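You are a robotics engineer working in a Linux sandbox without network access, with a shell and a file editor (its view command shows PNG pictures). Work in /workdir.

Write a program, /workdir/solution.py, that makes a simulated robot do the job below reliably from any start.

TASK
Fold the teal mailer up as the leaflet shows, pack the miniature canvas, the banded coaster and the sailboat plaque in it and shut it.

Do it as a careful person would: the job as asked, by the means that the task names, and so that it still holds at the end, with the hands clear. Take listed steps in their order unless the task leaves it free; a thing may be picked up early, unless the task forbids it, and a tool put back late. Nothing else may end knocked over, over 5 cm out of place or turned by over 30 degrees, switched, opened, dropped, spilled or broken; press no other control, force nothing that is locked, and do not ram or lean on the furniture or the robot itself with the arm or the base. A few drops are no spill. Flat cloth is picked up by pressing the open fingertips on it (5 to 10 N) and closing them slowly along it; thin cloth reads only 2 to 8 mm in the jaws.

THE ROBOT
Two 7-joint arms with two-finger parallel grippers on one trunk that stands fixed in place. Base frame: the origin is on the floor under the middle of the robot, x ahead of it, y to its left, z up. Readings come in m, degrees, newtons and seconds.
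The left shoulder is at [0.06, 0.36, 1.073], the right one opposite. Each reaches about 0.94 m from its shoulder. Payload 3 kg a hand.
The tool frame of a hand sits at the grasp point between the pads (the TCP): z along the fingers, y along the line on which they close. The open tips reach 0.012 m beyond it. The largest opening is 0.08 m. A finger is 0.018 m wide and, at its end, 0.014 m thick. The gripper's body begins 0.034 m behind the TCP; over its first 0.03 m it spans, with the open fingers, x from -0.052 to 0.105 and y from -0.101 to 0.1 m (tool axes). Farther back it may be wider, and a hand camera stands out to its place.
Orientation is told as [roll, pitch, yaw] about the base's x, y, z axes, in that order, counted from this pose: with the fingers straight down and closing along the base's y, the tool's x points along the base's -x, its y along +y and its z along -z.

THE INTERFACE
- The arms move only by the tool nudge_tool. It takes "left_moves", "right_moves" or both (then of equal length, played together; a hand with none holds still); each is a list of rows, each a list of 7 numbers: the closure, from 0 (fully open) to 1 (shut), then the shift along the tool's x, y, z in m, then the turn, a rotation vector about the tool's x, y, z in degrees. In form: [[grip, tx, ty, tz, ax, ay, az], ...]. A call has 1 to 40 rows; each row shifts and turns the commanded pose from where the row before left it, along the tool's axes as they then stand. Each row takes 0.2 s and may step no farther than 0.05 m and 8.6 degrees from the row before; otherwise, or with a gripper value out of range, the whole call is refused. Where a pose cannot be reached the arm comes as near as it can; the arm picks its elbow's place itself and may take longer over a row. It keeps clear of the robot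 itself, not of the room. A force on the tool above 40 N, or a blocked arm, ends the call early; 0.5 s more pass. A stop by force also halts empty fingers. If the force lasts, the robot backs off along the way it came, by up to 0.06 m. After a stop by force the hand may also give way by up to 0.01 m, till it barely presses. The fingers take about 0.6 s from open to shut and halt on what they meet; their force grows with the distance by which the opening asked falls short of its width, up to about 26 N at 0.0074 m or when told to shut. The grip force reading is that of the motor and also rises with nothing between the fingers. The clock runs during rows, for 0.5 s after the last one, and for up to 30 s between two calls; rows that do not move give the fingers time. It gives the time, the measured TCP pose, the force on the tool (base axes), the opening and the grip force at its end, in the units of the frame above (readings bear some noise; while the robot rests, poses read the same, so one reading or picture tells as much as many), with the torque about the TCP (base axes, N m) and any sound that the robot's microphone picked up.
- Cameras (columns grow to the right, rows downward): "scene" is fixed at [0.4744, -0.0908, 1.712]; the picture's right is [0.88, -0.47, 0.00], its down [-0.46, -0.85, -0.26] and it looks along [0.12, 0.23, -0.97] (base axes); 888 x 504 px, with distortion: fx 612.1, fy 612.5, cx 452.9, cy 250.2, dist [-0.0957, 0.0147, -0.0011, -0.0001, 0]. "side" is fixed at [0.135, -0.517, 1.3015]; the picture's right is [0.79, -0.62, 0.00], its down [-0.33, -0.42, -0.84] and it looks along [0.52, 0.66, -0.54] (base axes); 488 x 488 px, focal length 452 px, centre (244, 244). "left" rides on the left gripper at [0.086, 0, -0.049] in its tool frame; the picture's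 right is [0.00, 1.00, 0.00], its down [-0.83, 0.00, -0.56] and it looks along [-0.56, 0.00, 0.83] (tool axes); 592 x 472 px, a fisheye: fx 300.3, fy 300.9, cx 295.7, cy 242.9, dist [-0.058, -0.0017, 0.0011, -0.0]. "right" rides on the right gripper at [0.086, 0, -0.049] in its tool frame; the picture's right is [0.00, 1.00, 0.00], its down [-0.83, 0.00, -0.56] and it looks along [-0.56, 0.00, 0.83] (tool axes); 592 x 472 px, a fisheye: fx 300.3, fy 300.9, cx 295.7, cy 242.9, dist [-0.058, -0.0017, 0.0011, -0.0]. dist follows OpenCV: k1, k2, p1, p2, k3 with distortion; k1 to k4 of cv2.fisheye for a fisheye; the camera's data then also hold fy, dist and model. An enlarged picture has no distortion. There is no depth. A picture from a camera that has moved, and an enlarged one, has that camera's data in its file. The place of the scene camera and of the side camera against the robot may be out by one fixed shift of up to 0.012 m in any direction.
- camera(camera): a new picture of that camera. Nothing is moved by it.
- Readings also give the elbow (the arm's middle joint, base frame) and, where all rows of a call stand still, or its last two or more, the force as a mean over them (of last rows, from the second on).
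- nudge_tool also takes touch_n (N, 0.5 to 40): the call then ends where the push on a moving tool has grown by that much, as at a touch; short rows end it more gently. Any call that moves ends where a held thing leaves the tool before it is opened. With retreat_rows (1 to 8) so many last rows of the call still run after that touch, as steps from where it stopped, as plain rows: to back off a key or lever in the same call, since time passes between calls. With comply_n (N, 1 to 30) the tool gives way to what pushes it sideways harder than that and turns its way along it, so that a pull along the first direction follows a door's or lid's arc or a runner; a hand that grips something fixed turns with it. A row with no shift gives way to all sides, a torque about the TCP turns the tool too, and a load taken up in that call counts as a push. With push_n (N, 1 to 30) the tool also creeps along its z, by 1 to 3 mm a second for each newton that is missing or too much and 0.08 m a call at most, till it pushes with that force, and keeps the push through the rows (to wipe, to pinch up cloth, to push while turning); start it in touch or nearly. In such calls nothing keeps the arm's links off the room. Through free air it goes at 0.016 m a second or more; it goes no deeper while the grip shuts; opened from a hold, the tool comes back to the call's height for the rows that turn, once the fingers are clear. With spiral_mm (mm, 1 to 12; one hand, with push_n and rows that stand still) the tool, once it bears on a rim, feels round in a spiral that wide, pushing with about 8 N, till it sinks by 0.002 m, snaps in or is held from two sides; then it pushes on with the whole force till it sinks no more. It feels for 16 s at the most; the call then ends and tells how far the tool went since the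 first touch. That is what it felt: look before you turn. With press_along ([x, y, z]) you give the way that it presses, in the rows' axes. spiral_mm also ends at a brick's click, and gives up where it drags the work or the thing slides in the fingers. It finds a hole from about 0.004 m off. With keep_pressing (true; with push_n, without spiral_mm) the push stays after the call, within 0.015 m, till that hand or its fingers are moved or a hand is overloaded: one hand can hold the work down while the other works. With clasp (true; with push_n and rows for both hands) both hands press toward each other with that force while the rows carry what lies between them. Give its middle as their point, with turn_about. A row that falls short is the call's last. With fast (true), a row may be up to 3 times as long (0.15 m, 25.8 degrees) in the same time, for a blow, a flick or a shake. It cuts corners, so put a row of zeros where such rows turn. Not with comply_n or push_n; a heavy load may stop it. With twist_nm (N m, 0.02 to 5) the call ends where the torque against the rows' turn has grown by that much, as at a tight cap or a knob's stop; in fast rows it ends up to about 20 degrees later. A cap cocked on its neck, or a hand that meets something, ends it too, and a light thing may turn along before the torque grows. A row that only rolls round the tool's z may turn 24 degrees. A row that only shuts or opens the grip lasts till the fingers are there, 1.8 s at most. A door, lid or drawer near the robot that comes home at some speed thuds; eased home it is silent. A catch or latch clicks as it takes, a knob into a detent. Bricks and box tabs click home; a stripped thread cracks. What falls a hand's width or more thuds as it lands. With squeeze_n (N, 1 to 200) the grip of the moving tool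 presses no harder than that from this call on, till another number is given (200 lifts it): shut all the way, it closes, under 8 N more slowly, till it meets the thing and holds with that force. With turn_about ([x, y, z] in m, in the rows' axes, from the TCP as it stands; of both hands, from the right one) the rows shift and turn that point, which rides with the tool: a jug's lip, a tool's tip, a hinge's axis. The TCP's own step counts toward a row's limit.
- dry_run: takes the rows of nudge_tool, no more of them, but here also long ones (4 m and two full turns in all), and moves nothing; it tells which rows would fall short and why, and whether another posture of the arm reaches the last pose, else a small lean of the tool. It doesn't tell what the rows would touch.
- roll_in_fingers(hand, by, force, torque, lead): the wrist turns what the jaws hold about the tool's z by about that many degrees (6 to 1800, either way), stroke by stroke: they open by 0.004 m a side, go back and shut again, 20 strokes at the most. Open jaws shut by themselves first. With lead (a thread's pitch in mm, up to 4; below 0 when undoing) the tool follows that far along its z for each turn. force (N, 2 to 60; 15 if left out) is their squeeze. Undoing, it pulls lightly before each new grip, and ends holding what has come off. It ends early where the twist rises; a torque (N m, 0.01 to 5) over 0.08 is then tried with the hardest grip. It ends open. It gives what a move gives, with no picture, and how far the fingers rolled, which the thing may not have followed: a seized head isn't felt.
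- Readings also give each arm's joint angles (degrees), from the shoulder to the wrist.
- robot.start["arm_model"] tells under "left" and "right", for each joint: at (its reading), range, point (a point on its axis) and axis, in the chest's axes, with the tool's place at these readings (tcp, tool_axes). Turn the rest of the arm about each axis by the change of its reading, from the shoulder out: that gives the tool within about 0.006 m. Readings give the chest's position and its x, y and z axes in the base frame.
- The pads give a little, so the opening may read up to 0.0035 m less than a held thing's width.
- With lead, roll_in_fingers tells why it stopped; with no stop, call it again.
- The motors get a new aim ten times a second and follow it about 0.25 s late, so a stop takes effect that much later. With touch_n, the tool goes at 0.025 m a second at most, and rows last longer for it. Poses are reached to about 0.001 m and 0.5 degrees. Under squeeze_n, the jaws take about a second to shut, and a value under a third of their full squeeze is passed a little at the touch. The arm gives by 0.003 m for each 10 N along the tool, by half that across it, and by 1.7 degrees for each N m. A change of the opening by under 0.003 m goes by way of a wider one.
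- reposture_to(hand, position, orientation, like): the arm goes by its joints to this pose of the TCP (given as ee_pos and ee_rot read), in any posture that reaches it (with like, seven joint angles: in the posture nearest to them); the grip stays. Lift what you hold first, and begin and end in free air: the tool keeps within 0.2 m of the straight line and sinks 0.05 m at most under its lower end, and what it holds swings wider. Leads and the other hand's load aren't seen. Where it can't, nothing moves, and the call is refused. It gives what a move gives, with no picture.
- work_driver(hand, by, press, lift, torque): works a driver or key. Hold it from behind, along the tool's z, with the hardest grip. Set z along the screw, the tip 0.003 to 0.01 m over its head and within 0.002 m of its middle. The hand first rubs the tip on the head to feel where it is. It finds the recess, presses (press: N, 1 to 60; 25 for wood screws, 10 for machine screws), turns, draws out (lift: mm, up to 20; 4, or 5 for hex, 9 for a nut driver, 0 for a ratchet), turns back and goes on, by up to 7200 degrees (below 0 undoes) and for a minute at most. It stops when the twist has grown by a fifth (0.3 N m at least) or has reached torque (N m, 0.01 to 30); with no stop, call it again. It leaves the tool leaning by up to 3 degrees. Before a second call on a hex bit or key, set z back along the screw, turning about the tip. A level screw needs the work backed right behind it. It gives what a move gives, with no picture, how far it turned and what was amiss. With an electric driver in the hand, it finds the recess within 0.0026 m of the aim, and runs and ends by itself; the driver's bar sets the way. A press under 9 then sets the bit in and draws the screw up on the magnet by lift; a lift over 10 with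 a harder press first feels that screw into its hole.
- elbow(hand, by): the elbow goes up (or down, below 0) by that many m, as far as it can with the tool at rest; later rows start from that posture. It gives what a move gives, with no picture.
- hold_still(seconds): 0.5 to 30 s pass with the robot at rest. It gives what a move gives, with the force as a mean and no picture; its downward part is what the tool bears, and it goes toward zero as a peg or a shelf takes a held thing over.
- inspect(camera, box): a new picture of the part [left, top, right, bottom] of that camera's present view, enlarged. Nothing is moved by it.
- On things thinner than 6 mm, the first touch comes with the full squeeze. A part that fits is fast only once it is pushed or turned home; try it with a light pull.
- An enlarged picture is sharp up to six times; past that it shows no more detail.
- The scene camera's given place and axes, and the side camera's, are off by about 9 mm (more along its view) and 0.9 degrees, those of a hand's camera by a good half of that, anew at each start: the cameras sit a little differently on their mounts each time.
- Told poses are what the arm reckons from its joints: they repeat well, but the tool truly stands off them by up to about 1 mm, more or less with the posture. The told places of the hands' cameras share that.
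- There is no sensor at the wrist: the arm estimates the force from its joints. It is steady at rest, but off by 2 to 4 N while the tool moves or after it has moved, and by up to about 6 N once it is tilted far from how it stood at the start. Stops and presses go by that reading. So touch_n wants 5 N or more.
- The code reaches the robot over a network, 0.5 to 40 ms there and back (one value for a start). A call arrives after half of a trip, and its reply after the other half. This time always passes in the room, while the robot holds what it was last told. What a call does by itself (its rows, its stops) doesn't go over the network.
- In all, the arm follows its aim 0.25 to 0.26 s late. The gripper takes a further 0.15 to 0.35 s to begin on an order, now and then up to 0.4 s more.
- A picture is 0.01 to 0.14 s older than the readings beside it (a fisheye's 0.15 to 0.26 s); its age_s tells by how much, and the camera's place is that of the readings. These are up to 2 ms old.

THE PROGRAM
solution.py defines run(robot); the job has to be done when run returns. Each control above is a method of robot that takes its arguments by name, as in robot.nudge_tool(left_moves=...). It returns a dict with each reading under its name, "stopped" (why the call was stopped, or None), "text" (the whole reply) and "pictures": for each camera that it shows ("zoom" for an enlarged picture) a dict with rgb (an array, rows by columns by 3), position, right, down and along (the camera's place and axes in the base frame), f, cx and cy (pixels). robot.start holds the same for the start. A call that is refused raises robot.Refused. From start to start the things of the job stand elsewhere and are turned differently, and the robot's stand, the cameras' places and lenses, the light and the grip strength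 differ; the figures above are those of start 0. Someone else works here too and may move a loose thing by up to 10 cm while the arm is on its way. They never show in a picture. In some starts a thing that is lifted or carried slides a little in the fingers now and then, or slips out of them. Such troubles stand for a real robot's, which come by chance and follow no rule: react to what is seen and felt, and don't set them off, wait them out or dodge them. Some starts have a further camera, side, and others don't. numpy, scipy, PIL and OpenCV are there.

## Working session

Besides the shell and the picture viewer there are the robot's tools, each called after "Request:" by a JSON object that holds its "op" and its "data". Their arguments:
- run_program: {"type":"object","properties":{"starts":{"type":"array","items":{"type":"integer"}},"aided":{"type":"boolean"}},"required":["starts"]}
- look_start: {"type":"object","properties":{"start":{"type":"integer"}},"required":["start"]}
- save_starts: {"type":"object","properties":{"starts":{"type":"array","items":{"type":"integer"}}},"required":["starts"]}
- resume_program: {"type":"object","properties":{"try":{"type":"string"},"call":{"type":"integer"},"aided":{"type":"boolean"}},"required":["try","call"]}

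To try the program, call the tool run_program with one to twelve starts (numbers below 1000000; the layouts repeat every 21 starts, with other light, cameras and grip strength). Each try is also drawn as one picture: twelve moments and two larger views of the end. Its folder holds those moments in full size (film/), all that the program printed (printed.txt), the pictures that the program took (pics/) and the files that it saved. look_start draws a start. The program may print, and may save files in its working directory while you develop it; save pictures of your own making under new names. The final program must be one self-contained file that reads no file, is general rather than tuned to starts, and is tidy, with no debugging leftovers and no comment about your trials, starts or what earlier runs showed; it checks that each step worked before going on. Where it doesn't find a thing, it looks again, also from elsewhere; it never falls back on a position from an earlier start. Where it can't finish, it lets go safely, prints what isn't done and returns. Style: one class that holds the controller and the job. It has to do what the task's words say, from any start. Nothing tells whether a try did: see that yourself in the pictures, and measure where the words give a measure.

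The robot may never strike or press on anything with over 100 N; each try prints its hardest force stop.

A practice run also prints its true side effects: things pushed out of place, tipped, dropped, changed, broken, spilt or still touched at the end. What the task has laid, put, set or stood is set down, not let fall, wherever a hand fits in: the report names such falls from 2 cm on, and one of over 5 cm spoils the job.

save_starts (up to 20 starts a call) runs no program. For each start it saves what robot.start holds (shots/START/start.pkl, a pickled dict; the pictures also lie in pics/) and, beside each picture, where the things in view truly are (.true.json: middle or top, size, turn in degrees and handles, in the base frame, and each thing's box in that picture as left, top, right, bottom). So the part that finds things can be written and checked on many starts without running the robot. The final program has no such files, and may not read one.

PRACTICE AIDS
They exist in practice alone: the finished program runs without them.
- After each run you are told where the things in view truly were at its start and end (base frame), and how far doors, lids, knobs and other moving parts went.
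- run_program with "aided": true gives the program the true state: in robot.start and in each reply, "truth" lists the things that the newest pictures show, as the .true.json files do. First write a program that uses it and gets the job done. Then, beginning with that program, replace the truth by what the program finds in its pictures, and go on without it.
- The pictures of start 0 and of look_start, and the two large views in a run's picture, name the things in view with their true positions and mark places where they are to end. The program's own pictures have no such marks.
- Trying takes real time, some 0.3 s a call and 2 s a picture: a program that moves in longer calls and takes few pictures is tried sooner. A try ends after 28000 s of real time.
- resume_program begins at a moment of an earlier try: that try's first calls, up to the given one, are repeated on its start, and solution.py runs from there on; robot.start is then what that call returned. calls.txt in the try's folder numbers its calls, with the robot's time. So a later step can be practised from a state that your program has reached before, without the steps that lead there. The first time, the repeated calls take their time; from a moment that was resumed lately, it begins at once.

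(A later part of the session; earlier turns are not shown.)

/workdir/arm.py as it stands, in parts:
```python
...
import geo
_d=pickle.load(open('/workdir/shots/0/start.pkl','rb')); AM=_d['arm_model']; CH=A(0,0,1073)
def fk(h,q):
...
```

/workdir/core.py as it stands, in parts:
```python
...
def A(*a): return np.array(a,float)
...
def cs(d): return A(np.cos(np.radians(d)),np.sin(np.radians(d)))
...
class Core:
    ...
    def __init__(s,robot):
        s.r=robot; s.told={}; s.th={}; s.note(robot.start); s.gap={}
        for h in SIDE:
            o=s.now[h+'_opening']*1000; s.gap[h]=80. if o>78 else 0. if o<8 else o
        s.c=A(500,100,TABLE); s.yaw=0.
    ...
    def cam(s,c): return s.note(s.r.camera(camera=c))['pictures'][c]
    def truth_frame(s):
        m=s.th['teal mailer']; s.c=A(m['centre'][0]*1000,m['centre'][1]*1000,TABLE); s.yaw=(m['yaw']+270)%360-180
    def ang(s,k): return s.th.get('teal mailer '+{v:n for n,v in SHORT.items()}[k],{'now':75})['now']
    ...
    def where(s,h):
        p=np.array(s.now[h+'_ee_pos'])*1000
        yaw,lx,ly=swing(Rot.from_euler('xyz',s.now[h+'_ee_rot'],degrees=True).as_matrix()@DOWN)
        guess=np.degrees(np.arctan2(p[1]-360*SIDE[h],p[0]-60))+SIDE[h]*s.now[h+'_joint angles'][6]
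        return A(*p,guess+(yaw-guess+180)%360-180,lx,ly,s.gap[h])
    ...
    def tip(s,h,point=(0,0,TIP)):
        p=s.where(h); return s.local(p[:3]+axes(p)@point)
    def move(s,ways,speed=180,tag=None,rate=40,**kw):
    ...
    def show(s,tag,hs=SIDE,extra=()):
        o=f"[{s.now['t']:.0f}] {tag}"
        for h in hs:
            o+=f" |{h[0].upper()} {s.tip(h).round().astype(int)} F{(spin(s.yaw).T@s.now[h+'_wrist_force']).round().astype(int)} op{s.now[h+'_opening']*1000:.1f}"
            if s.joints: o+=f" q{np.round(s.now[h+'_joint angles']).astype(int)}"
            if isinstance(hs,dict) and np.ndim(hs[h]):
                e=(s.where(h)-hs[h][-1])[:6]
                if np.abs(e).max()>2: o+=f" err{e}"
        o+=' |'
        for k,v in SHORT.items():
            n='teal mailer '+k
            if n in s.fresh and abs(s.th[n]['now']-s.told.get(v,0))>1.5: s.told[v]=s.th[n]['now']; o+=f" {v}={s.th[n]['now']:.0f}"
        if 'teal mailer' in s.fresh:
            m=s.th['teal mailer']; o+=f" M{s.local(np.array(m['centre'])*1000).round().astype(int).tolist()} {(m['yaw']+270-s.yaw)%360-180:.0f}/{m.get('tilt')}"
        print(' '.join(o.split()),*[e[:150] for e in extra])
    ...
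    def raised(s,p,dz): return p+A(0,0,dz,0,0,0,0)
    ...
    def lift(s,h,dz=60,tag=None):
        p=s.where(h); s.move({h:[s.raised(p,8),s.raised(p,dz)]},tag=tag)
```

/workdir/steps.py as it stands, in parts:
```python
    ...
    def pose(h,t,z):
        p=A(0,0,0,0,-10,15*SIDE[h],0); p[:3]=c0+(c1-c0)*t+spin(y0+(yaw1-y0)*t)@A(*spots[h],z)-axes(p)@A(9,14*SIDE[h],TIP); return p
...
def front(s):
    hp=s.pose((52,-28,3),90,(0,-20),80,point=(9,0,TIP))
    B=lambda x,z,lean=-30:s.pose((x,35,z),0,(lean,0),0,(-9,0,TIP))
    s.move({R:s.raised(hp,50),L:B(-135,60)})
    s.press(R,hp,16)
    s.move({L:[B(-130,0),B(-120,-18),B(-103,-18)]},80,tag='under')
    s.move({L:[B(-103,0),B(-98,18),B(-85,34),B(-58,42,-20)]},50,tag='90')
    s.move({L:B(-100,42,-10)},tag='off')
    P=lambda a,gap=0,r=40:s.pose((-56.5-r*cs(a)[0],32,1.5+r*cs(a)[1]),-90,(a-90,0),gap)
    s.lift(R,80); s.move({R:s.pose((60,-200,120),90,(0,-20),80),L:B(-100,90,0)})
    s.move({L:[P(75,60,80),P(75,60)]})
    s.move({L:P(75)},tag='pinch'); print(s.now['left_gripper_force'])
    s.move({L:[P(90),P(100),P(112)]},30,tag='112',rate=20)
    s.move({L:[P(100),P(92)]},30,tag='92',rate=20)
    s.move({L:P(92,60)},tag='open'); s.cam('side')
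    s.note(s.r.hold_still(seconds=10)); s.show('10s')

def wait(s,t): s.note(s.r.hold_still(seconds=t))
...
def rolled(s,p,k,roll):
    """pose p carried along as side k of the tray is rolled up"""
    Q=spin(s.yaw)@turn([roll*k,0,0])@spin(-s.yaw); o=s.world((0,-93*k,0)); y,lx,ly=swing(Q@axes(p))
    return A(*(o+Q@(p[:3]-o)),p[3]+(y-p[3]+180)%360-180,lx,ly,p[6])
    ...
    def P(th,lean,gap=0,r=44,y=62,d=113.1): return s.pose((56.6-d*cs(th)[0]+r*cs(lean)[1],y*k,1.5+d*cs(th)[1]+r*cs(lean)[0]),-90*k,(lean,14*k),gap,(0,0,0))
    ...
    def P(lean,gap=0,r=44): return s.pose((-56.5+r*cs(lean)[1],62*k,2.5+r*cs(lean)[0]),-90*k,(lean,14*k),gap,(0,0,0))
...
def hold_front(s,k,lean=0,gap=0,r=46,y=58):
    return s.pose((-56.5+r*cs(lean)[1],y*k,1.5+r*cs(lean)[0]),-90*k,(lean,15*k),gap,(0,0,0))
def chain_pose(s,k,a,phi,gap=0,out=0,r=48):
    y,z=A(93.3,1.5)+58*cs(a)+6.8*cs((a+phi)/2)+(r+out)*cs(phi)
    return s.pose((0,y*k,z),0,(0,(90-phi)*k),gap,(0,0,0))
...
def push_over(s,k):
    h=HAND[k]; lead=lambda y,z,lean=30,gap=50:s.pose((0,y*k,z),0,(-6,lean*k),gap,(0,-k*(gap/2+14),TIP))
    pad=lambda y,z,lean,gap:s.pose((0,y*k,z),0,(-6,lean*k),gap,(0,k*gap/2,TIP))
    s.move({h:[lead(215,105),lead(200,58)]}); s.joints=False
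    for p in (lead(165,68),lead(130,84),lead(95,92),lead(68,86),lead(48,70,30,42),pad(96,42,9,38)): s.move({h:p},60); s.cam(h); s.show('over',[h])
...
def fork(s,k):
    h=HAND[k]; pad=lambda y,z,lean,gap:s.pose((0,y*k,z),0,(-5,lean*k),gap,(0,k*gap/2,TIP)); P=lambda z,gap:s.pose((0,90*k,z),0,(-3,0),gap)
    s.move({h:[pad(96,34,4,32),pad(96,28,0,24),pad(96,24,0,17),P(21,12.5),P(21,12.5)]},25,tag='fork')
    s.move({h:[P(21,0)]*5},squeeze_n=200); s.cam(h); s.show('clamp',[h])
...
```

```bash
cd /workdir; cat > solution.py <<'E'
import sys; sys.path.insert(0,'/workdir')
from steps import *
@guarded
def run(s):
    s.cam('scene'); s.cam('left'); s.cam('right'); s.truth_frame(); k=-1; h,o=R,L; s.joints=False; s.show('start')
    def rep(r):
        s.cam(h); s.cam(o); a=np.cumsum([s.ang('RL'[k>0]+x) for x in 'oti']); t=A(93.3,1.5)+58*cs(a[0])+6.8*cs(a[1])+58.95*cs(a[2])
        print(r[h+'_gripper_force'],r[h+'_opening'],np.round(r[h+'_wrist_force']),[s.ang('RL'[k>0]+x) for x in 'oti'],t.round(2).tolist(),'click' in r['text'],[s.ang(x) for x in ('F','B','eRF','eRB')])
    s.gap[h]=0
    rep(s.move({h:[s.where(h)]*6},squeeze_n=200))
    s.lift(o,30); rep(s.move({h:[s.where(h)]*6}))
    rep(s.move({h:[s.where(h)]*6},squeeze_n=7))
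    for f in (15,18,20,22,25,28): rep(s.move({h:[s.where(h)]*10},push_n=f))
E
```

```text
(no output)
```

Request:
{"op": "resume_program", "data": {"try": "061_start11", "call": 142, "aided": true}}

```text
start 11: the program ran to its end; ended at 212 s after 31 calls; force stops 0; side effects: mailer right side is still touched; mailer right inner is still touched; mailer right roll is still touched; picture: runs/075_start11/film.png
truly, at the start (base frame, m): teal mailer middle [0.391, 0.138, 0.741], turned -91.0 degrees; miniature canvas middle [0.67, -0.128, 0.748], turned -156.0 degrees; teal mailer inside top [0.395, 0.138, 0.743], turned -91.0 degrees; banded coaster middle [0.64, -0.042, 0.748], turned 84.0 degrees; sailboat plaque middle [0.455, -0.146, 0.749], turned 91.0 degrees; teal mailer left back ear middle [0.478, 0.251, 0.741], turned to 0.0 degrees (shut 90.0, open 0.0); teal mailer left lid wing middle [0.564, 0.238, 0.741], turned to 0.0 degrees (shut 90.0, open 0.0); teal mailer left wall top middle [0.394, 0.293, 0.741], turned to 0.0 degrees (shut 90.0, open 0.0); teal mailer left outer wall middle [0.394, 0.261, 0.741], turned to -0.0 degrees (shut 90.0, open 0.0); teal mailer left inner wall middle [0.395, 0.325, 0.741], turned to 0.0 degrees (shut 90.0, open 0.0); teal mailer back wall middle [0.476, 0.136, 0.741], turned to -0.0 degrees (shut 90.0, open 0.0); teal mailer lid middle [0.56, 0.134, 0.741], turned to -0.0 degrees (shut 90.0, open 0.0); holed disc middle [0.535, 0.459, 0.75], turned -90.0 degrees; teal mailer tuck flap middle [0.64, 0.132, 0.741], turned to -0.0 degrees (shut 90.0, open 0.0); top knob middle [0.37, 0.464, 0.76], turned -90.0 degrees; teal mailer left front ear middle [0.309, 0.255, 0.741], turned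 to -0.0 degrees (shut 90.0, open 0.0)
truly, at the end (base frame, m): teal mailer middle [0.468, 0.148, 0.741], turned -87.0 degrees; miniature canvas middle [0.67, -0.128, 0.748], turned -156.0 degrees; teal mailer inside top [0.472, 0.148, 0.743], turned -87.0 degrees; banded coaster middle [0.64, -0.042, 0.748], turned 84.0 degrees; sailboat plaque middle [0.451, -0.089, 0.749], turned 90.0 degrees; teal mailer right outer wall middle [0.473, 0.054, 0.771], turned to 90.0 degrees (shut 90.0, open 0.0); teal mailer right inner wall middle [0.473, 0.061, 0.772], turned to 98.6 degrees (shut 90.0, open 0.0); teal mailer right wall top middle [0.473, 0.058, 0.8], turned to 81.8 degrees (shut 90.0, open 0.0); teal mailer right back ear middle [0.505, 0.059, 0.769], turned to 89.6 degrees (shut 90.0, open 0.0); teal mailer right front ear middle [0.439, 0.056, 0.771], turned to 89.6 degrees (shut 90.0, open 0.0); teal mailer left lid wing middle [0.518, 0.254, 0.855], turned to -1.5 degrees (shut 90.0, open 0.0); teal mailer left back ear middle [0.496, 0.25, 0.769], turned to 64.2 degrees (shut 90.0, open 0.0); teal mailer left front ear middle [0.427, 0.244, 0.771], turned to 69.8 degrees (shut 90.0, open 0.0); teal mailer left outer wall middle [0.461, 0.27, 0.742], turned to 0.1 degrees (shut 90.0, open 0.0); teal mailer left wall top middle [0.459, 0.302, 0.742], turned to 0.9 degrees (shut 90.0, open 0.0); teal mailer right lid wing middle [0.53, 0.048, 0.855], turned to -1.5 degrees (shut 90.0, open 0.0)
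truly, parts that move: teal mailer left back ear turns from 90 (shut) to 0 (open) degrees: 0 at the start, 0 to 64.3 on the way, 64.2 at the end; teal mailer left lid wing turns from 90 (shut) to 0 (open) degrees: 0 at the start, -1.5 to 0 on the way, -1.5 at the end; teal mailer left wall top turns from 90 (shut) to 0 (open) degrees: 0 at the start, 0 to 0.9 on the way, 0.9 at the end; teal mailer left outer wall turns from 90 (shut) to 0 (open) degrees: -0 at the start, -0 to 0.2 on the way, 0.1 at the end; teal mailer left inner wall turns from 90 (shut) to 0 (open) degrees: 0 at the start, 0 to 0.5 on the way, 0.5 at the end; teal mailer back wall turns from 90 (shut) to 0 (open) degrees: -0 at the start, -0 to 91.4 on the way, 91.3 at the end; teal mailer lid turns from 90 (shut) to 0 (open) degrees: -0 at the start, -0 to -0 on the way, -0 at the end; teal mailer tuck flap turns from 90 (shut) to 0 (open) degrees: -0 at the start, -0 to -0 on the way, -0 at the end
[189] start |L [ 21 110 46] F[-1 -2 7] op0.0 |R [ -1 -89 25] F[0 1 0] op12.6 | Ro=90 Rt=52 Ri=122 eLF=70 eLB=63 eRF=90 wR=-3 M[0, 0, 2] 0/0
29.9 0.0087 [ 0. -2.  0.] [90.5, 57.7, 121.7] [86.91, 4.13] False [75, 75, 89.9, 75]
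30.2 0.0087 [-1.  0.  0.] [90.5, 58.5, 121.0] [86.97, 4.05] False [75, 91.3, 89.9, 89.9]
7.1 0.009 [-1.  1.  0.] [90.4, 59.1, 120.2] [86.73, 4.0] False [75, 91.3, 90.0, 90.0]
7.3 0.009 [-2. -2. 13.] [90.4, 60.8, 118.7] [86.83, 3.82] False [75, 91.3, 90.0, 90.0]
7.4 0.0092 [-4. -5. 19.] [90.3, 64.0, 115.7] [86.87, 3.5] False [75, 91.3, 89.8, 89.8]
7.4 0.0092 [-4. -4. 19.] [90.1, 67.8, 112.2] [87.0, 3.11] False [75, 91.3, 89.6, 89.6]
8.2 0.0092 [-4. -5. 21.] [89.9, 73.0, 107.2] [87.0, 2.55] False [75, 91.3, 89.5, 89.5]
8.2 0.0095 [-5. -5. 24.] [89.9, 80.7, 99.7] [87.0, 1.66] True [75, 91.3, 89.5, 89.5]
8.3 0.0095 [-6. -7. 27.] [90.0, 81.8, 98.6] [86.98, 1.52] False [75, 91.3, 89.6, 89.6]
```

```bash
cd /workdir; ls runs/072_start11 runs/075_start11; cat runs/072_start11/solution.py 2>/dev/null; cat runs/072_start11/printed.txt | cut -c1-220; tail -3 runs/075_start11/calls.txt
```

```text
runs/072_start11:
calls.txt
film
film.png
pics
printed.txt
solution.py

runs/075_start11:
calls.txt
film
film.png
pics
printed.txt
solution.py
import sys; sys.path.insert(0,'/workdir')
from steps import *
@guarded
def run(s):
    s.cam('left'); s.cam('right'); s.truth_frame(); s.joints=False
    s.move({L:[s.where(L)+A(-15,10,0,0,0,0,0),s.pose((-30,200,150),0,(-5,25),60)],R:[s.raised(s.where(R),70)]*2}); s.cam('scene'); s.cam(R); s.truth_frame(); s.show('free')
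    k=1; h,o=L,R
    s.move({o:[hold_front(s,-k,0,50,120),hold_front(s,-k,0,50)]}); s.move({o:hold_front(s,-k,0)}); s.c[1]=95; s.c[0]=480; s.yaw=0; s.move({o:hold_front(s,-k,0)},80); s.cam('scene'); s.show('moved'); s.truth_frame()
    s.th['teal mailer front wall']={'now':90}
    raise_chain(s,k); s.truth_frame(); push_over(s,k); fork(s,k); latch(s,k)
    s.move({o:[hold_front(s,-k,0,40),hold_front(s,-k,0,40,140)]}); s.cam(o); s.cam(h); s.cam('scene'); s.show('free')
[220] free |L [-29 200 146] F[-2 0 0] op60.2 |R [ -5 -89 81] F[0 1 0] op30.0 | F=85 B=90 Ro=90 Rt=81 Ri=98 eRF=90 eRB=90 lid=3 M[0, 0, 1] 0/0
[226] moved |L [-52 246 146] F[-3 -1 0] op60.2 |R [-57 -55 36] F[ 0 2 -1] op2.8 | F=90 eLF=70 M[-1, -1, 2] 0/0
[229] pinch |R [-57 -55 35] F[ 0 0 -1] op2.8 | M[-1, 0, 2] 0/0
[230] rolled |R [-57 -65 45] F[ 0 2 -1] op2.8 | M[-1, -3, 27] 0/16
[232] at |L [ 0 178 90] F[-3 0 1] op60.2 | eLB=63 M[0, -4, 27] 0/16
[233] pinch |L [ 0 178 91] F[-3 -3 0] op2.8 | Lt=7 Li=8 M[0, -4, 27] 0/16
[242] raised |L [ -1 89 107] F[3 4 5] op2.5 |R [-56 -51 34] F[ -5 -10 14] op2.8 | Lo=90 Lt=13 Li=-10 Rt=79 Ri=100 eLF=90 eLB=90 M[0, 1, 1] 0/0
[245] free |L [ -2 184 111] F[-2 -1 -2] op49.6 q[ 0 6 2 148 59 42 -49] |R [-55 -48 34] F[-3 -3 13] op2.8 q[ 24 30 22 134 6 8 -53] | B=83 Lo=43 Lt=34 Li=1 M[1, 3, 2] 0/0
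[248] over |L [ 0 199 48] F[-2 0 -1] op49.6 | eLF=87 eLB=78 M[0, 1, 2] 0/0
[249] over |L [ 1 164 65] F[-1 -1 0] op49.6 | Lo=53 Lt=37 eLB=82 M[0, 1, 2] 0/0
[250] over |L [ 2 128 73] F[ 0 -1 0] op49.6 | Lo=73 Lt=43 eLB=86 M[0, 1, 2] 0/0
[251] over |L [ 0 102 67] F[-1 0 0] op49.6 | Lo=87 Lt=51 Li=3 eLF=89 eLB=89 M[0, 1, 2] 0/0
[252] over |L [ 2 79 53] F[ 0 -1 2] op42.6 | Lo=90 Lt=78 Li=11 M[0, 1, 1] 0/0
[254] over |L [-1 76 45] F[-1 -1 2] op38.6 | Lt=86 Li=29 M[0, 1, 1] 0/0
[257] fork |L [ 1 87 28] F[-4 -6 17] op16.8 err[ 0.7 -2.7 6.6 0.2 -0.2 1.1] | Lt=83 Li=83 M[0, 1, 1] 0/0
[258] clamp |L [ 1 87 28] F[-5 -9 34] op16.8 | M[0, 1, 1] 0/0
[264] push |L [ 0 89 16] F[ -1 -11 18] op17.9 | Lt=78 Li=92 M[0, 2, 1] 0/0
5.9 [89.0, 77.8, 91.6]
[268] push |L [ 0 89 16] F[ -3 -10 25] op17.9 | M[0, 3, 1] 0/0
5.6 [89.0, 77.6, 92.0]
[271] push |L [ 0 89 16] F[ -6 -10 28] op17.9 | M[0, 3, 1] 0/0
5.5 [89.0, 77.5, 92.2]
[274] up |L [-1 95 78] F[-2 -1 0] op23.8 | Lo=51 Lt=49 Li=56 eLF=87 eLB=82 M[0, 2, 2] 0/0
[275] free |L [ 0 95 78] F[ 0 -1 0] op23.8 |R [-58 -57 124] F[ 0 2 -2] op39.8 | Lo=48 M[-1, -1, 1] 0/0
171 211.8 s nudge_tool
172 211.8 s camera
173 211.8 s camera
```

```bash
cd /workdir; cat runs/060_start11/printed.txt | cut -c1-200; cat runs/061_start11/printed.txt | cut -c1-200
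```

```text
[144] pinch |L [-66 55 35] F[-1 -2 0] op2.8 q[ 26 16 4 148 135 9 -192] | F=76 B=68 eLF=70 eLB=65 eRF=71 M[1, 2, 2] 2/0
[145] rolled |L [-56 65 46] F[-2 -2 2] op2.8 q[ 3 13 14 153 87 28 -155] | F=88 Lo=14 M[2, 4, 27] 0/15
[147] at |R [ -1 -177 90] F[-1 2 -1] op59.6 q[-49 68 66 143 -3 1 -3] | eRB=66 M[1, 5, 27] 0/15
[148] pinch |R [ 0 -178 90] F[-2 3 -2] op2.8 q[-49 68 66 143 -3 1 -3] | Ro=2 Rt=7 Ri=8 M[2, 4, 27] 0/15
[157] raised |L [-56 54 35] F[-3 3 1] op2.8 |R [ 0 -93 103] F[-1 -2 6] op2.8 | F=90 Lo=1 Ro=89 Rt=4 Ri=-1 eRF=89 eRB=89 M[0, 0, 1] 0/0
[160] free |L [-56 52 36] F[-1 0 1] op2.8 q[ 12 15 16 153 72 13 -132] |R [ -1 -186 111] F[-2 1 -2] op49.6 q[-35 35 64 143 12 7 7] | Ro=46 Ri=1 eRF=86 eRB=66 M[1, -3, 2] 0/0
[163] over |R [ 1 -199 49] F[-2 -1 -1] op49.6 | B=66 M[0, 0, 2] 0/0
[164] over |R [ 0 -164 63] F[-2 -1 -3] op49.6 | Ro=64 Rt=6 eRF=88 eRB=77 M[0, 0, 2] 0/0
[166] over |R [ 2 -128 73] F[-1 0 -3] op49.3 | Ro=87 eRF=89 eRB=88 M[0, 0, 2] 0/0
[167] over |R [ 2 -103 67] F[ 0 -4 -1] op49.0 | Ro=90 Rt=33 Ri=12 eRB=94 M[0, 2, 2] 0/0
[168] over |R [ 1 -77 54] F[ 0 -3 3] op42.0 | Rt=55 Ri=35 eRB=100 M[0, 2, 2] 1/0
[170] over |R [ -1 -76 47] F[-1 0 1] op40.6 | Ro=88 Rt=40 Ri=75 eRB=90 M[0, 1, 2] 0/0
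[171] None |R [ 0 -76 46] F[-1 2 1] op51.8 err[-0.2 0.5 0.9 0.2 0.5 -2.6] | eRB=88 M[0, 1, 2] 0/0 stopped in row 1 (right hand): the held thing left the tool; the commanded pose is now the measured on
[171] over |R [ 0 -76 46] F[-1 2 1] op51.8 | M[0, 1, 2] 0/0
[173] free |L [-66 54 109] F[ 0 -1 0] op39.8 |R [ 0 -77 46] F[-2 0 2] op37.8 | F=86 Rt=30 Ri=92 lid=2 M[-2, 3, 1] 1/0
[179] touch |L [ 43 108 62] F[-1 -2 2] op0.0 | Rt=35 Ri=85 M[-1, -1, 1] 0/0
[183] upright |L [ 19 108 47] F[-3 -1 9] op0.0 | Rt=40 Ri=80 wR=-2 M[-1, -1, 1] 0/0
[183] all |L [ 19 108 47] F[-3 -1 9] op0.0 |R [ 0 -80 47] F[-1 0 1] op37.8 | M[-1, -1, 1] 0/0
[183] start |L [ 21 109 47] F[-3 -1 9] op0.0 |R [ 1 -79 47] F[-1 0 1] op37.8 | Ro=87 Rt=40 Ri=80 eLF=70 eLB=64 eRF=89 eRB=89 wR=-2 M[0, 0, 1] 0/0
[185] fork |R [ 0 -79 35] F[-1 2 2] op31.9 | F=85 Ro=90 Rt=51 Ri=90 M[1, 0, 1] 0/0
[186] fork |R [ 0 -84 28] F[-1 1 1] op24.1 | B=91 Rt=53 Ri=108 eLB=66 M[1, 1, 1] 0/0
[188] fork |R [ 0 -88 26] F[0 2 1] op17.4 | Ri=116 eLB=64 M[1, -1, 1] 0/0
[189] fork |R [ 0 -90 25] F[0 1 0] op12.6 | Ri=122 M[0, -1, 2] 0/0
[191] fork |R [ 0 -91 26] F[ 0 -2 0] op8.7 | Rt=57 M[1, -1, 2] 0/0
[192] open |L [ 21 109 46] F[-2 0 7] op0.0 |R [ -1 -87 26] F[-1 2 1] op23.8 | Rt=51 Ri=112 M[1, 0, 1] -1/0
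[193] up |L [ 20 108 43] F[-2 -1 7] op0.0 |R [ -1 -87 86] F[-2 -1 0] op24.1 | Lo=15 Ro=86 Rt=39 Ri=104 M[0, -15, 25] 2/15
[194] free |L [ 20 109 100] F[-1 -1 -1] op0.0 |R [ -1 -87 86] F[-1 0 -1] op24.1 | B=84 Lo=4 Lt=2 M[-5, -9, 29] 1/12
```

```bash
cd /workdir; cat >> steps.py <<'E'
def raise_chain(s,k,roll=16):
    h,o=HAND[k],HAND[-k]; f=s.ang('F')-90; G=hold_front(s,-k); C=lambda *a,**kw:chain_pose(s,k,*a,**kw)
    near=s.raised(rolled(s,C(0,16,60,45),k,roll),30)
    if s.gap[o]: s.move({o:[hold_front(s,-k,f,50,110),hold_front(s,-k,f,50)],h:[near]*2}); s.move({o:hold_front(s,-k,f)},tag='pinch')
    else: s.move({h:near})
    s.move({o:[G,rolled(s,G,k,roll)]},60,tag='rolled')
    s.move({h:[rolled(s,C(0,16,60,d),k,roll) for d in (45,0)]},80)
    s.move({h:rolled(s,C(0,16),k,roll)}); s.cam(h); s.show('pinch',[h])
    W=((15,38,9),(30,55,0),(50,72,0),(70,85,0),(88,92,0))
    s.move({h:[rolled(s,C(a,phi),k,ro) for a,phi,ro in W],o:[rolled(s,G,k,ro) for a,phi,ro in W]},60)
    wait(s,3); s.cam(h); s.show('raised')
    for p in (C(70,75),C(55,58),C(55,58,40),C(50,55,50,45)): s.move({h:p},60); s.cam(h); s.show('free',[h])
def latch(s,k):
    h=HAND[k]
    s.move({h:[s.where(h)]*6},squeeze_n=7)
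    for f in (22,26,30):
        r=s.move({h:[s.where(h)]*15},push_n=f); s.cam(h); s.show('push',[h]); print('click' in r['text'])
        if 'click' in r['text']: break
    p=s.where(h); p[6]=30; s.move({h:[s.raised(p,3)]*2},squeeze_n=200); s.lift(h,70); s.cam(h); s.show('up',[h])
E
cat > solution.py <<'E'
import sys; sys.path.insert(0,'/workdir')
from steps import *
@guarded
def run(s):
    s.cam('left'); s.cam('right'); s.truth_frame(); s.joints=False
    p=s.where(R); p[6]=30; s.move({R:[s.raised(p,3)]*2},squeeze_n=200)
    s.move({L:[s.raised(s.where(L),30),s.pose((-30,200,150),0,(-5,25),60)],R:[s.raised(s.where(R),70)]*2}); s.cam('scene'); s.cam(R); s.truth_frame(); s.show('free')
    k=1; h,o=L,R
    s.move({o:[hold_front(s,-k,0,50,120),hold_front(s,-k,0,50)]}); s.move({o:hold_front(s,-k,0)}); s.c[1]=95; s.c[0]=480; s.yaw=0; s.move({o:hold_front(s,-k,0)},80); s.cam('scene'); s.show('moved'); s.truth_frame()
    raise_chain(s,k); s.truth_frame(); push_over(s,k); fork(s,k); latch(s,k)
    s.move({o:[hold_front(s,-k,0,40),hold_front(s,-k,0,40,140)]}); s.cam(o); s.cam(h); s.cam('scene'); s.show('free')
E
```

```text
(no output)
```

Request:
{"op": "resume_program", "data": {"try": "075_start11", "call": 173, "aided": true}}

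```text
start 11: the program ran to its end; ended at 252 s after 42 calls; force stops 1, the hardest at 40 N; side effects: mailer front is still touched; mailer left side is still touched; mailer left inner is still touched; picture: runs/076_start11/film.png
truly, at the start (base frame, m): teal mailer middle [0.391, 0.138, 0.741], turned -91.0 degrees; miniature canvas middle [0.67, -0.128, 0.748], turned -156.0 degrees; teal mailer inside top [0.395, 0.138, 0.743], turned -91.0 degrees; banded coaster middle [0.64, -0.042, 0.748], turned 84.0 degrees; sailboat plaque middle [0.455, -0.146, 0.749], turned 91.0 degrees; teal mailer left back ear middle [0.478, 0.251, 0.741], turned to 0.0 degrees (shut 90.0, open 0.0); teal mailer left lid wing middle [0.564, 0.238, 0.741], turned to 0.0 degrees (shut 90.0, open 0.0); teal mailer left wall top middle [0.394, 0.293, 0.741], turned to 0.0 degrees (shut 90.0, open 0.0); teal mailer left outer wall middle [0.394, 0.261, 0.741], turned to -0.0 degrees (shut 90.0, open 0.0); teal mailer left inner wall middle [0.395, 0.325, 0.741], turned to 0.0 degrees (shut 90.0, open 0.0); teal mailer back wall middle [0.476, 0.136, 0.741], turned to -0.0 degrees (shut 90.0, open 0.0); teal mailer lid middle [0.56, 0.134, 0.741], turned to -0.0 degrees (shut 90.0, open 0.0); holed disc middle [0.535, 0.459, 0.75], turned -90.0 degrees; teal mailer tuck flap middle [0.64, 0.132, 0.741], turned to -0.0 degrees (shut 90.0, open 0.0); top knob middle [0.37, 0.464, 0.76], turned -90.0 degrees; teal mailer left front ear middle [0.309, 0.255, 0.741], turned to -0.0 degrees (shut 90.0, open 0.0)
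truly, at the end (base frame, m): teal mailer middle [0.481, 0.089, 0.742], turned -90.0 degrees; miniature canvas middle [0.67, -0.128, 0.748], turned -156.0 degrees; banded coaster middle [0.64, -0.042, 0.748], turned 84.0 degrees; sailboat plaque middle [0.451, -0.089, 0.749], turned 90.0 degrees; teal mailer left inner wall middle [0.482, 0.176, 0.773], turned to 109.0 degrees (shut 90.0, open 0.0); teal mailer left outer wall middle [0.482, 0.182, 0.771], turned to 89.9 degrees (shut 90.0, open 0.0); teal mailer left wall top middle [0.482, 0.179, 0.801], turned to 71.0 degrees (shut 90.0, open 0.0); teal mailer left front ear middle [0.45, 0.179, 0.769], turned to 89.6 degrees (shut 90.0, open 0.0); teal mailer left back ear middle [0.516, 0.179, 0.771], turned to 89.5 degrees (shut 90.0, open 0.0); teal mailer front wall middle [0.425, 0.089, 0.77], turned to 89.9 degrees (shut 90.0, open 0.0); teal mailer right inner wall middle [0.481, 0.003, 0.772], turned to 97.5 degrees (shut 90.0, open 0.0); teal mailer right wall top middle [0.481, -0.001, 0.8], turned to 81.7 degrees (shut 90.0, open 0.0); teal mailer right outer wall middle [0.481, -0.005, 0.771], turned to 89.6 degrees (shut 90.0, open 0.0); teal mailer right back ear middle [0.515, -0.001, 0.772], turned to 89.5 degrees (shut 90.0, open 0.0); teal mailer left lid wing middle [0.548, 0.192, 0.855], turned to -1.4 degrees (shut 90.0, open 0.0); teal mailer back wall middle [0.541, 0.088, 0.771], turned to 84.6 degrees (shut 90.0, open 0.0)
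truly, parts that move: teal mailer left back ear turns from 90 (shut) to 0 (open) degrees: 0 at the start, 0 to 89.5 on the way, 89.5 at the end; teal mailer left lid wing turns from 90 (shut) to 0 (open) degrees: 0 at the start, -1.5 to 0 on the way, -1.4 at the end; teal mailer left wall top turns from 90 (shut) to 0 (open) degrees: 0 at the start, 0 to 89.1 on the way, 71 at the end; teal mailer left outer wall turns from 90 (shut) to 0 (open) degrees: -0 at the start, -0 to 89.9 on the way, 89.9 at the end; teal mailer left inner wall turns from 90 (shut) to 0 (open) degrees: 0 at the start, -3.2 to 109 on the way, 109 at the end; teal mailer back wall turns from 90 (shut) to 0 (open) degrees: -0 at the start, -0 to 91.4 on the way, 84.6 at the end; teal mailer lid turns from 90 (shut) to 0 (open) degrees: -0 at the start, -0 to 2.1 on the way, 2.1 at the end; teal mailer tuck flap turns from 90 (shut) to 0 (open) degrees: -0 at the start, -0 to 0.2 on the way, 0.2 at the end
[214] free |L [-30 201 150] F[-3 -1 0] op60.2 |R [ 1 -91 77] F[ 0 -1 0] op30.5 | F=85 B=90 Ro=90 Rt=84 Ri=95 eRF=90 eRB=90 lid=2 M[0, 0, 1] 0/0
[221] moved |L [-52 251 150] F[-2 -1 0] op60.2 |R [-57 -55 36] F[-1 0 0] op2.8 | F=90 eLF=70 M[0, -1, 2] 0/0
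[224] rolled |R [-57 -66 45] F[-2 2 2] op2.8 | M[0, -5, 27] 0/16
[227] pinch |L [ 0 177 90] F[-4 -5 0] op2.8 | Lt=7 Li=8 eLB=64 M[0, -4, 27] 0/16
[234] raised |L [ 0 96 103] F[-1 3 4] op4.2 |R [-56 -56 35] F[-1 -4 0] op2.8 | Lo=62 Lt=50 Li=-2 Rt=82 Ri=98 eLF=87 eLB=84 M[1, -5, 1] 0/0
[235] free |L [ 1 125 97] F[0 1 3] op4.2 | Lo=46 eLB=80 M[1, -5, 2] 0/0
[236] free |L [ 0 150 84] F[0 2 3] op3.9 | Lo=31 Lt=48 Li=-3 eLB=73 M[0, -5, 2] 0/0
[237] free |L [ -2 147 83] F[-2 -1 1] op40.0 | Lt=45 Li=-1 eLF=84 M[0, -3, 2] 0/0
[239] free |L [ 0 180 117] F[-2 -3 -2] op50.1 | B=83 M[0, -3, 2] 0/0
[242] over |L [ 2 198 49] F[-2 1 -1] op50.1 | M[1, 0, 2] 0/0
[243] over |L [ 0 164 65] F[-2 0 -1] op50.1 | Lo=41 Lt=57 Li=2 eLB=78 M[0, 0, 2] 0/0
[244] over |L [ 2 129 73] F[-3 1 0] op49.8 | Lo=60 Lt=63 eLF=87 eLB=84 M[1, 0, 2] 0/0
[245] over |L [ 1 102 66] F[ 0 0 -1] op50.1 | Lo=75 Lt=70 Li=4 eLB=87 M[1, 0, 2] 0/0
[246] over |L [ 0 78 53] F[-2 0 2] op42.0 | Lo=88 Lt=84 Li=7 eLF=89 eLB=89 M[1, 0, 2] 0/0
[248] over |L [ 0 77 46] F[-2 0 2] op38.1 | Lt=89 Li=26 M[1, 0, 2] 0/0
[251] fork |L [ 1 86 29] F[-5 -5 22] op16.5 err[ 0.8 -3.4 8. -0.2 -0.4 0.8] | Lt=83 Li=84 M[1, 0, 1] -1/0
[252] None |L [ 2 88 29] F[-3 1 5] op9.2 err[ 1.6 -2.1 7.6 -0.3 -0.1 0.6] | Lt=71 Li=109 M[1, -2, 2] 0/0 stopped in row 3 (left hand): the force on the tool passed its limit at 40 N (the readings are from after the stop); the commanded pose is now the mea
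STOPPED
```

```bash
cd /workdir; tail -12 runs/076_start11/calls.txt
cat > solution.py <<'E'
import sys; sys.path.insert(0,'/workdir')
from steps import *
@guarded
def run(s):
    s.cam('scene'); s.cam('left'); s.cam('right'); s.truth_frame(); k=1; h,o=L,R; s.joints=False; s.gap[h]=38
    def rep(r):
        s.cam(h); a=np.cumsum([s.ang('RL'[k>0]+x) for x in 'oti']); t=A(93.3,1.5)+58*cs(a[0])+6.8*cs(a[1])+58.95*cs(a[2])
        print(s.tip(h).round(),r[h+'_gripper_force'],r[h+'_opening'],np.round(r[h+'_wrist_force']),[s.ang('RL'[k>0]+x) for x in 'oti'],t.round(1).tolist(),'click' in r['text'])
    pad=lambda y,z,lean,gap:s.pose((0,y*k,z),0,(-4,lean*k),gap,(0,k*gap/2,TIP)); P=lambda z,gap:s.pose((0,90*k,z),0,(-3,0),gap)
    for p in (pad(96,44,4,26),pad(96,44,0,17),pad(96,44,0,12)): rep(s.move({h:[p,p]},25))
    s.move({o:hold_front(s,-k,0,40)})
    rep(s.move({h:[P(44,0)]*8}))
    rep(s.move({h:[P(44,20)]*2}))
    rep(s.move({h:[P(24,20)]},25))
    for i in range(2): rep(s.move({h:[P(24,0)]*8}))
    latch(s,k)
E
```

```text
204 242.9 s camera
205 244.2 s nudge_tool
206 244.2 s camera
207 245.3 s nudge_tool
208 245.3 s camera
209 246.4 s nudge_tool
210 246.4 s camera
211 248.0 s nudge_tool
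212 248.0 s camera
213 250.9 s nudge_tool
214 251.9 s nudge_tool
215 251.9 s camera
```

Request:
{"op": "resume_program", "data": {"try": "076_start11", "call": 212, "aided": true}}

```text
start 11: the program ran to its end; ended at 270 s after 26 calls; force stops 0; side effects: none; picture: runs/077_start11/film.png
truly, at the start (base frame, m): teal mailer middle [0.391, 0.138, 0.741], turned -91.0 degrees; miniature canvas middle [0.67, -0.128, 0.748], turned -156.0 degrees; teal mailer inside top [0.395, 0.138, 0.743], turned -91.0 degrees; banded coaster middle [0.64, -0.042, 0.748], turned 84.0 degrees; sailboat plaque middle [0.455, -0.146, 0.749], turned 91.0 degrees; teal mailer left back ear middle [0.478, 0.251, 0.741], turned to 0.0 degrees (shut 90.0, open 0.0); teal mailer left lid wing middle [0.564, 0.238, 0.741], turned to 0.0 degrees (shut 90.0, open 0.0); teal mailer left wall top middle [0.394, 0.293, 0.741], turned to 0.0 degrees (shut 90.0, open 0.0); teal mailer left outer wall middle [0.394, 0.261, 0.741], turned to -0.0 degrees (shut 90.0, open 0.0); teal mailer left inner wall middle [0.395, 0.325, 0.741], turned to 0.0 degrees (shut 90.0, open 0.0); teal mailer back wall middle [0.476, 0.136, 0.741], turned to -0.0 degrees (shut 90.0, open 0.0); teal mailer lid middle [0.56, 0.134, 0.741], turned to -0.0 degrees (shut 90.0, open 0.0); holed disc middle [0.535, 0.459, 0.75], turned -90.0 degrees; teal mailer tuck flap middle [0.64, 0.132, 0.741], turned to -0.0 degrees (shut 90.0, open 0.0); top knob middle [0.37, 0.464, 0.76], turned -90.0 degrees; teal mailer left front ear middle [0.309, 0.255, 0.741], turned to -0.0 degrees (shut 90.0, open 0.0)
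truly, at the end (base frame, m): teal mailer middle [0.481, 0.091, 0.741], turned -90.0 degrees; miniature canvas middle [0.67, -0.128, 0.748], turned -156.0 degrees; teal mailer inside top [0.485, 0.091, 0.743], turned -90.0 degrees; banded coaster middle [0.64, -0.042, 0.748], turned 84.0 degrees; sailboat plaque middle [0.451, -0.089, 0.749], turned 90.0 degrees; teal mailer left wall top middle [0.481, 0.181, 0.8], turned to 85.2 degrees (shut 90.0, open 0.0); teal mailer right front ear middle [0.45, 0.001, 0.769], turned to 89.5 degrees (shut 90.0, open 0.0); teal mailer front wall middle [0.424, 0.091, 0.77], turned to 89.3 degrees (shut 90.0, open 0.0); teal mailer left inner wall middle [0.481, 0.178, 0.772], turned to 94.1 degrees (shut 90.0, open 0.0); teal mailer left outer wall middle [0.481, 0.185, 0.771], turned to 89.5 degrees (shut 90.0, open 0.0); teal mailer right inner wall middle [0.481, 0.005, 0.772], turned to 97.6 degrees (shut 90.0, open 0.0); teal mailer right wall top middle [0.481, 0.001, 0.8], turned to 81.6 degrees (shut 90.0, open 0.0); teal mailer right outer wall middle [0.481, -0.002, 0.771], turned to 89.5 degrees (shut 90.0, open 0.0); teal mailer left lid wing middle [0.547, 0.195, 0.855], turned to -1.3 degrees (shut 90.0, open 0.0); teal mailer left front ear middle [0.449, 0.181, 0.769], turned to 89.5 degrees (shut 90.0, open 0.0); teal mailer right back ear middle [0.516, 0.001, 0.772], turned to 89.4 degrees (shut 90.0, open 0.0)
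truly, parts that move: teal mailer left back ear turns from 90 (shut) to 0 (open) degrees: 0 at the start, 0 to 89.2 on the way, 89.2 at the end; teal mailer left lid wing turns from 90 (shut) to 0 (open) degrees: 0 at the start, -1.5 to 0 on the way, -1.3 at the end; teal mailer left wall top turns from 90 (shut) to 0 (open) degrees: 0 at the start, 0 to 90.9 on the way, 85.2 at the end; teal mailer left outer wall turns from 90 (shut) to 0 (open) degrees: -0 at the start, -0 to 90.2 on the way, 89.5 at the end; teal mailer left inner wall turns from 90 (shut) to 0 (open) degrees: 0 at the start, -3.2 to 109.8 on the way, 94.1 at the end; teal mailer back wall turns from 90 (shut) to 0 (open) degrees: -0 at the start, -0 to 89.7 on the way, 84.2 at the end; teal mailer lid turns from 90 (shut) to 0 (open) degrees: -0 at the start, -0 to 2.3 on the way, 2.3 at the end; teal mailer tuck flap turns from 90 (shut) to 0 (open) degrees: -0 at the start, -0 to 0.2 on the way, 0.2 at the end
[ 0. 83. 44.] 2.5 0.0249 [-1. -2.  3.] [88.3, 90.9, 46.4] [47.0, 17.5] False
[250] None |L [ 0 87 44] F[-1 -3 2] op20.4 | F=90 Lo=88 Lt=90 Li=61 Ro=90 Rt=82 Ri=98 eLF=89 eRF=90 eRB=90 M[0, 0, 2] 0/0 stopped in row 2 (left hand): the held thing left the tool; the commanded pose is now the measured one
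[ 0. 87. 44.] 1.6 0.0204 [-1. -3.  2.] [88.5, 90.3, 61.2] [58.5, 8.6] False
[ 0. 89. 45.] 11.8 0.014 [-1. -4.  1.] [88.9, 90.2, 73.1] [69.6, 3.5] False
[-0. 90. 44.] 29.9 0.0134 [ 1. -2.  3.] [90.0, 86.1, 77.5] [69.9, 3.4] False
[-0. 90. 43.] 2.5 0.0188 [-1. -1. -0.] [89.2, 84.9, 68.1] [59.9, 8.0] False
[-0. 90. 24.] 4.9 0.0193 [-1.  0.  1.] [88.9, 84.6, 81.2] [72.1, 3.4] False
[ 0. 90. 25.] 30.4 0.009 [-2. -0.  0.] [90.0, 70.3, 109.8] [87.0, 2.8] False
[ 0. 90. 24.] 29.9 0.009 [ 1. -1.  3.] [90.0, 70.4, 109.7] [87.0, 2.8] False
[268] push |L [ 1 90 16] F[-7 -1 20] op9.5 | B=84 Lt=85 Li=96 M[1, 0, 2] 0/0
True
[270] up |L [ 1 90 81] F[ 0 -1 0] op30.5 | M[0, 0, 1] 0/0
```

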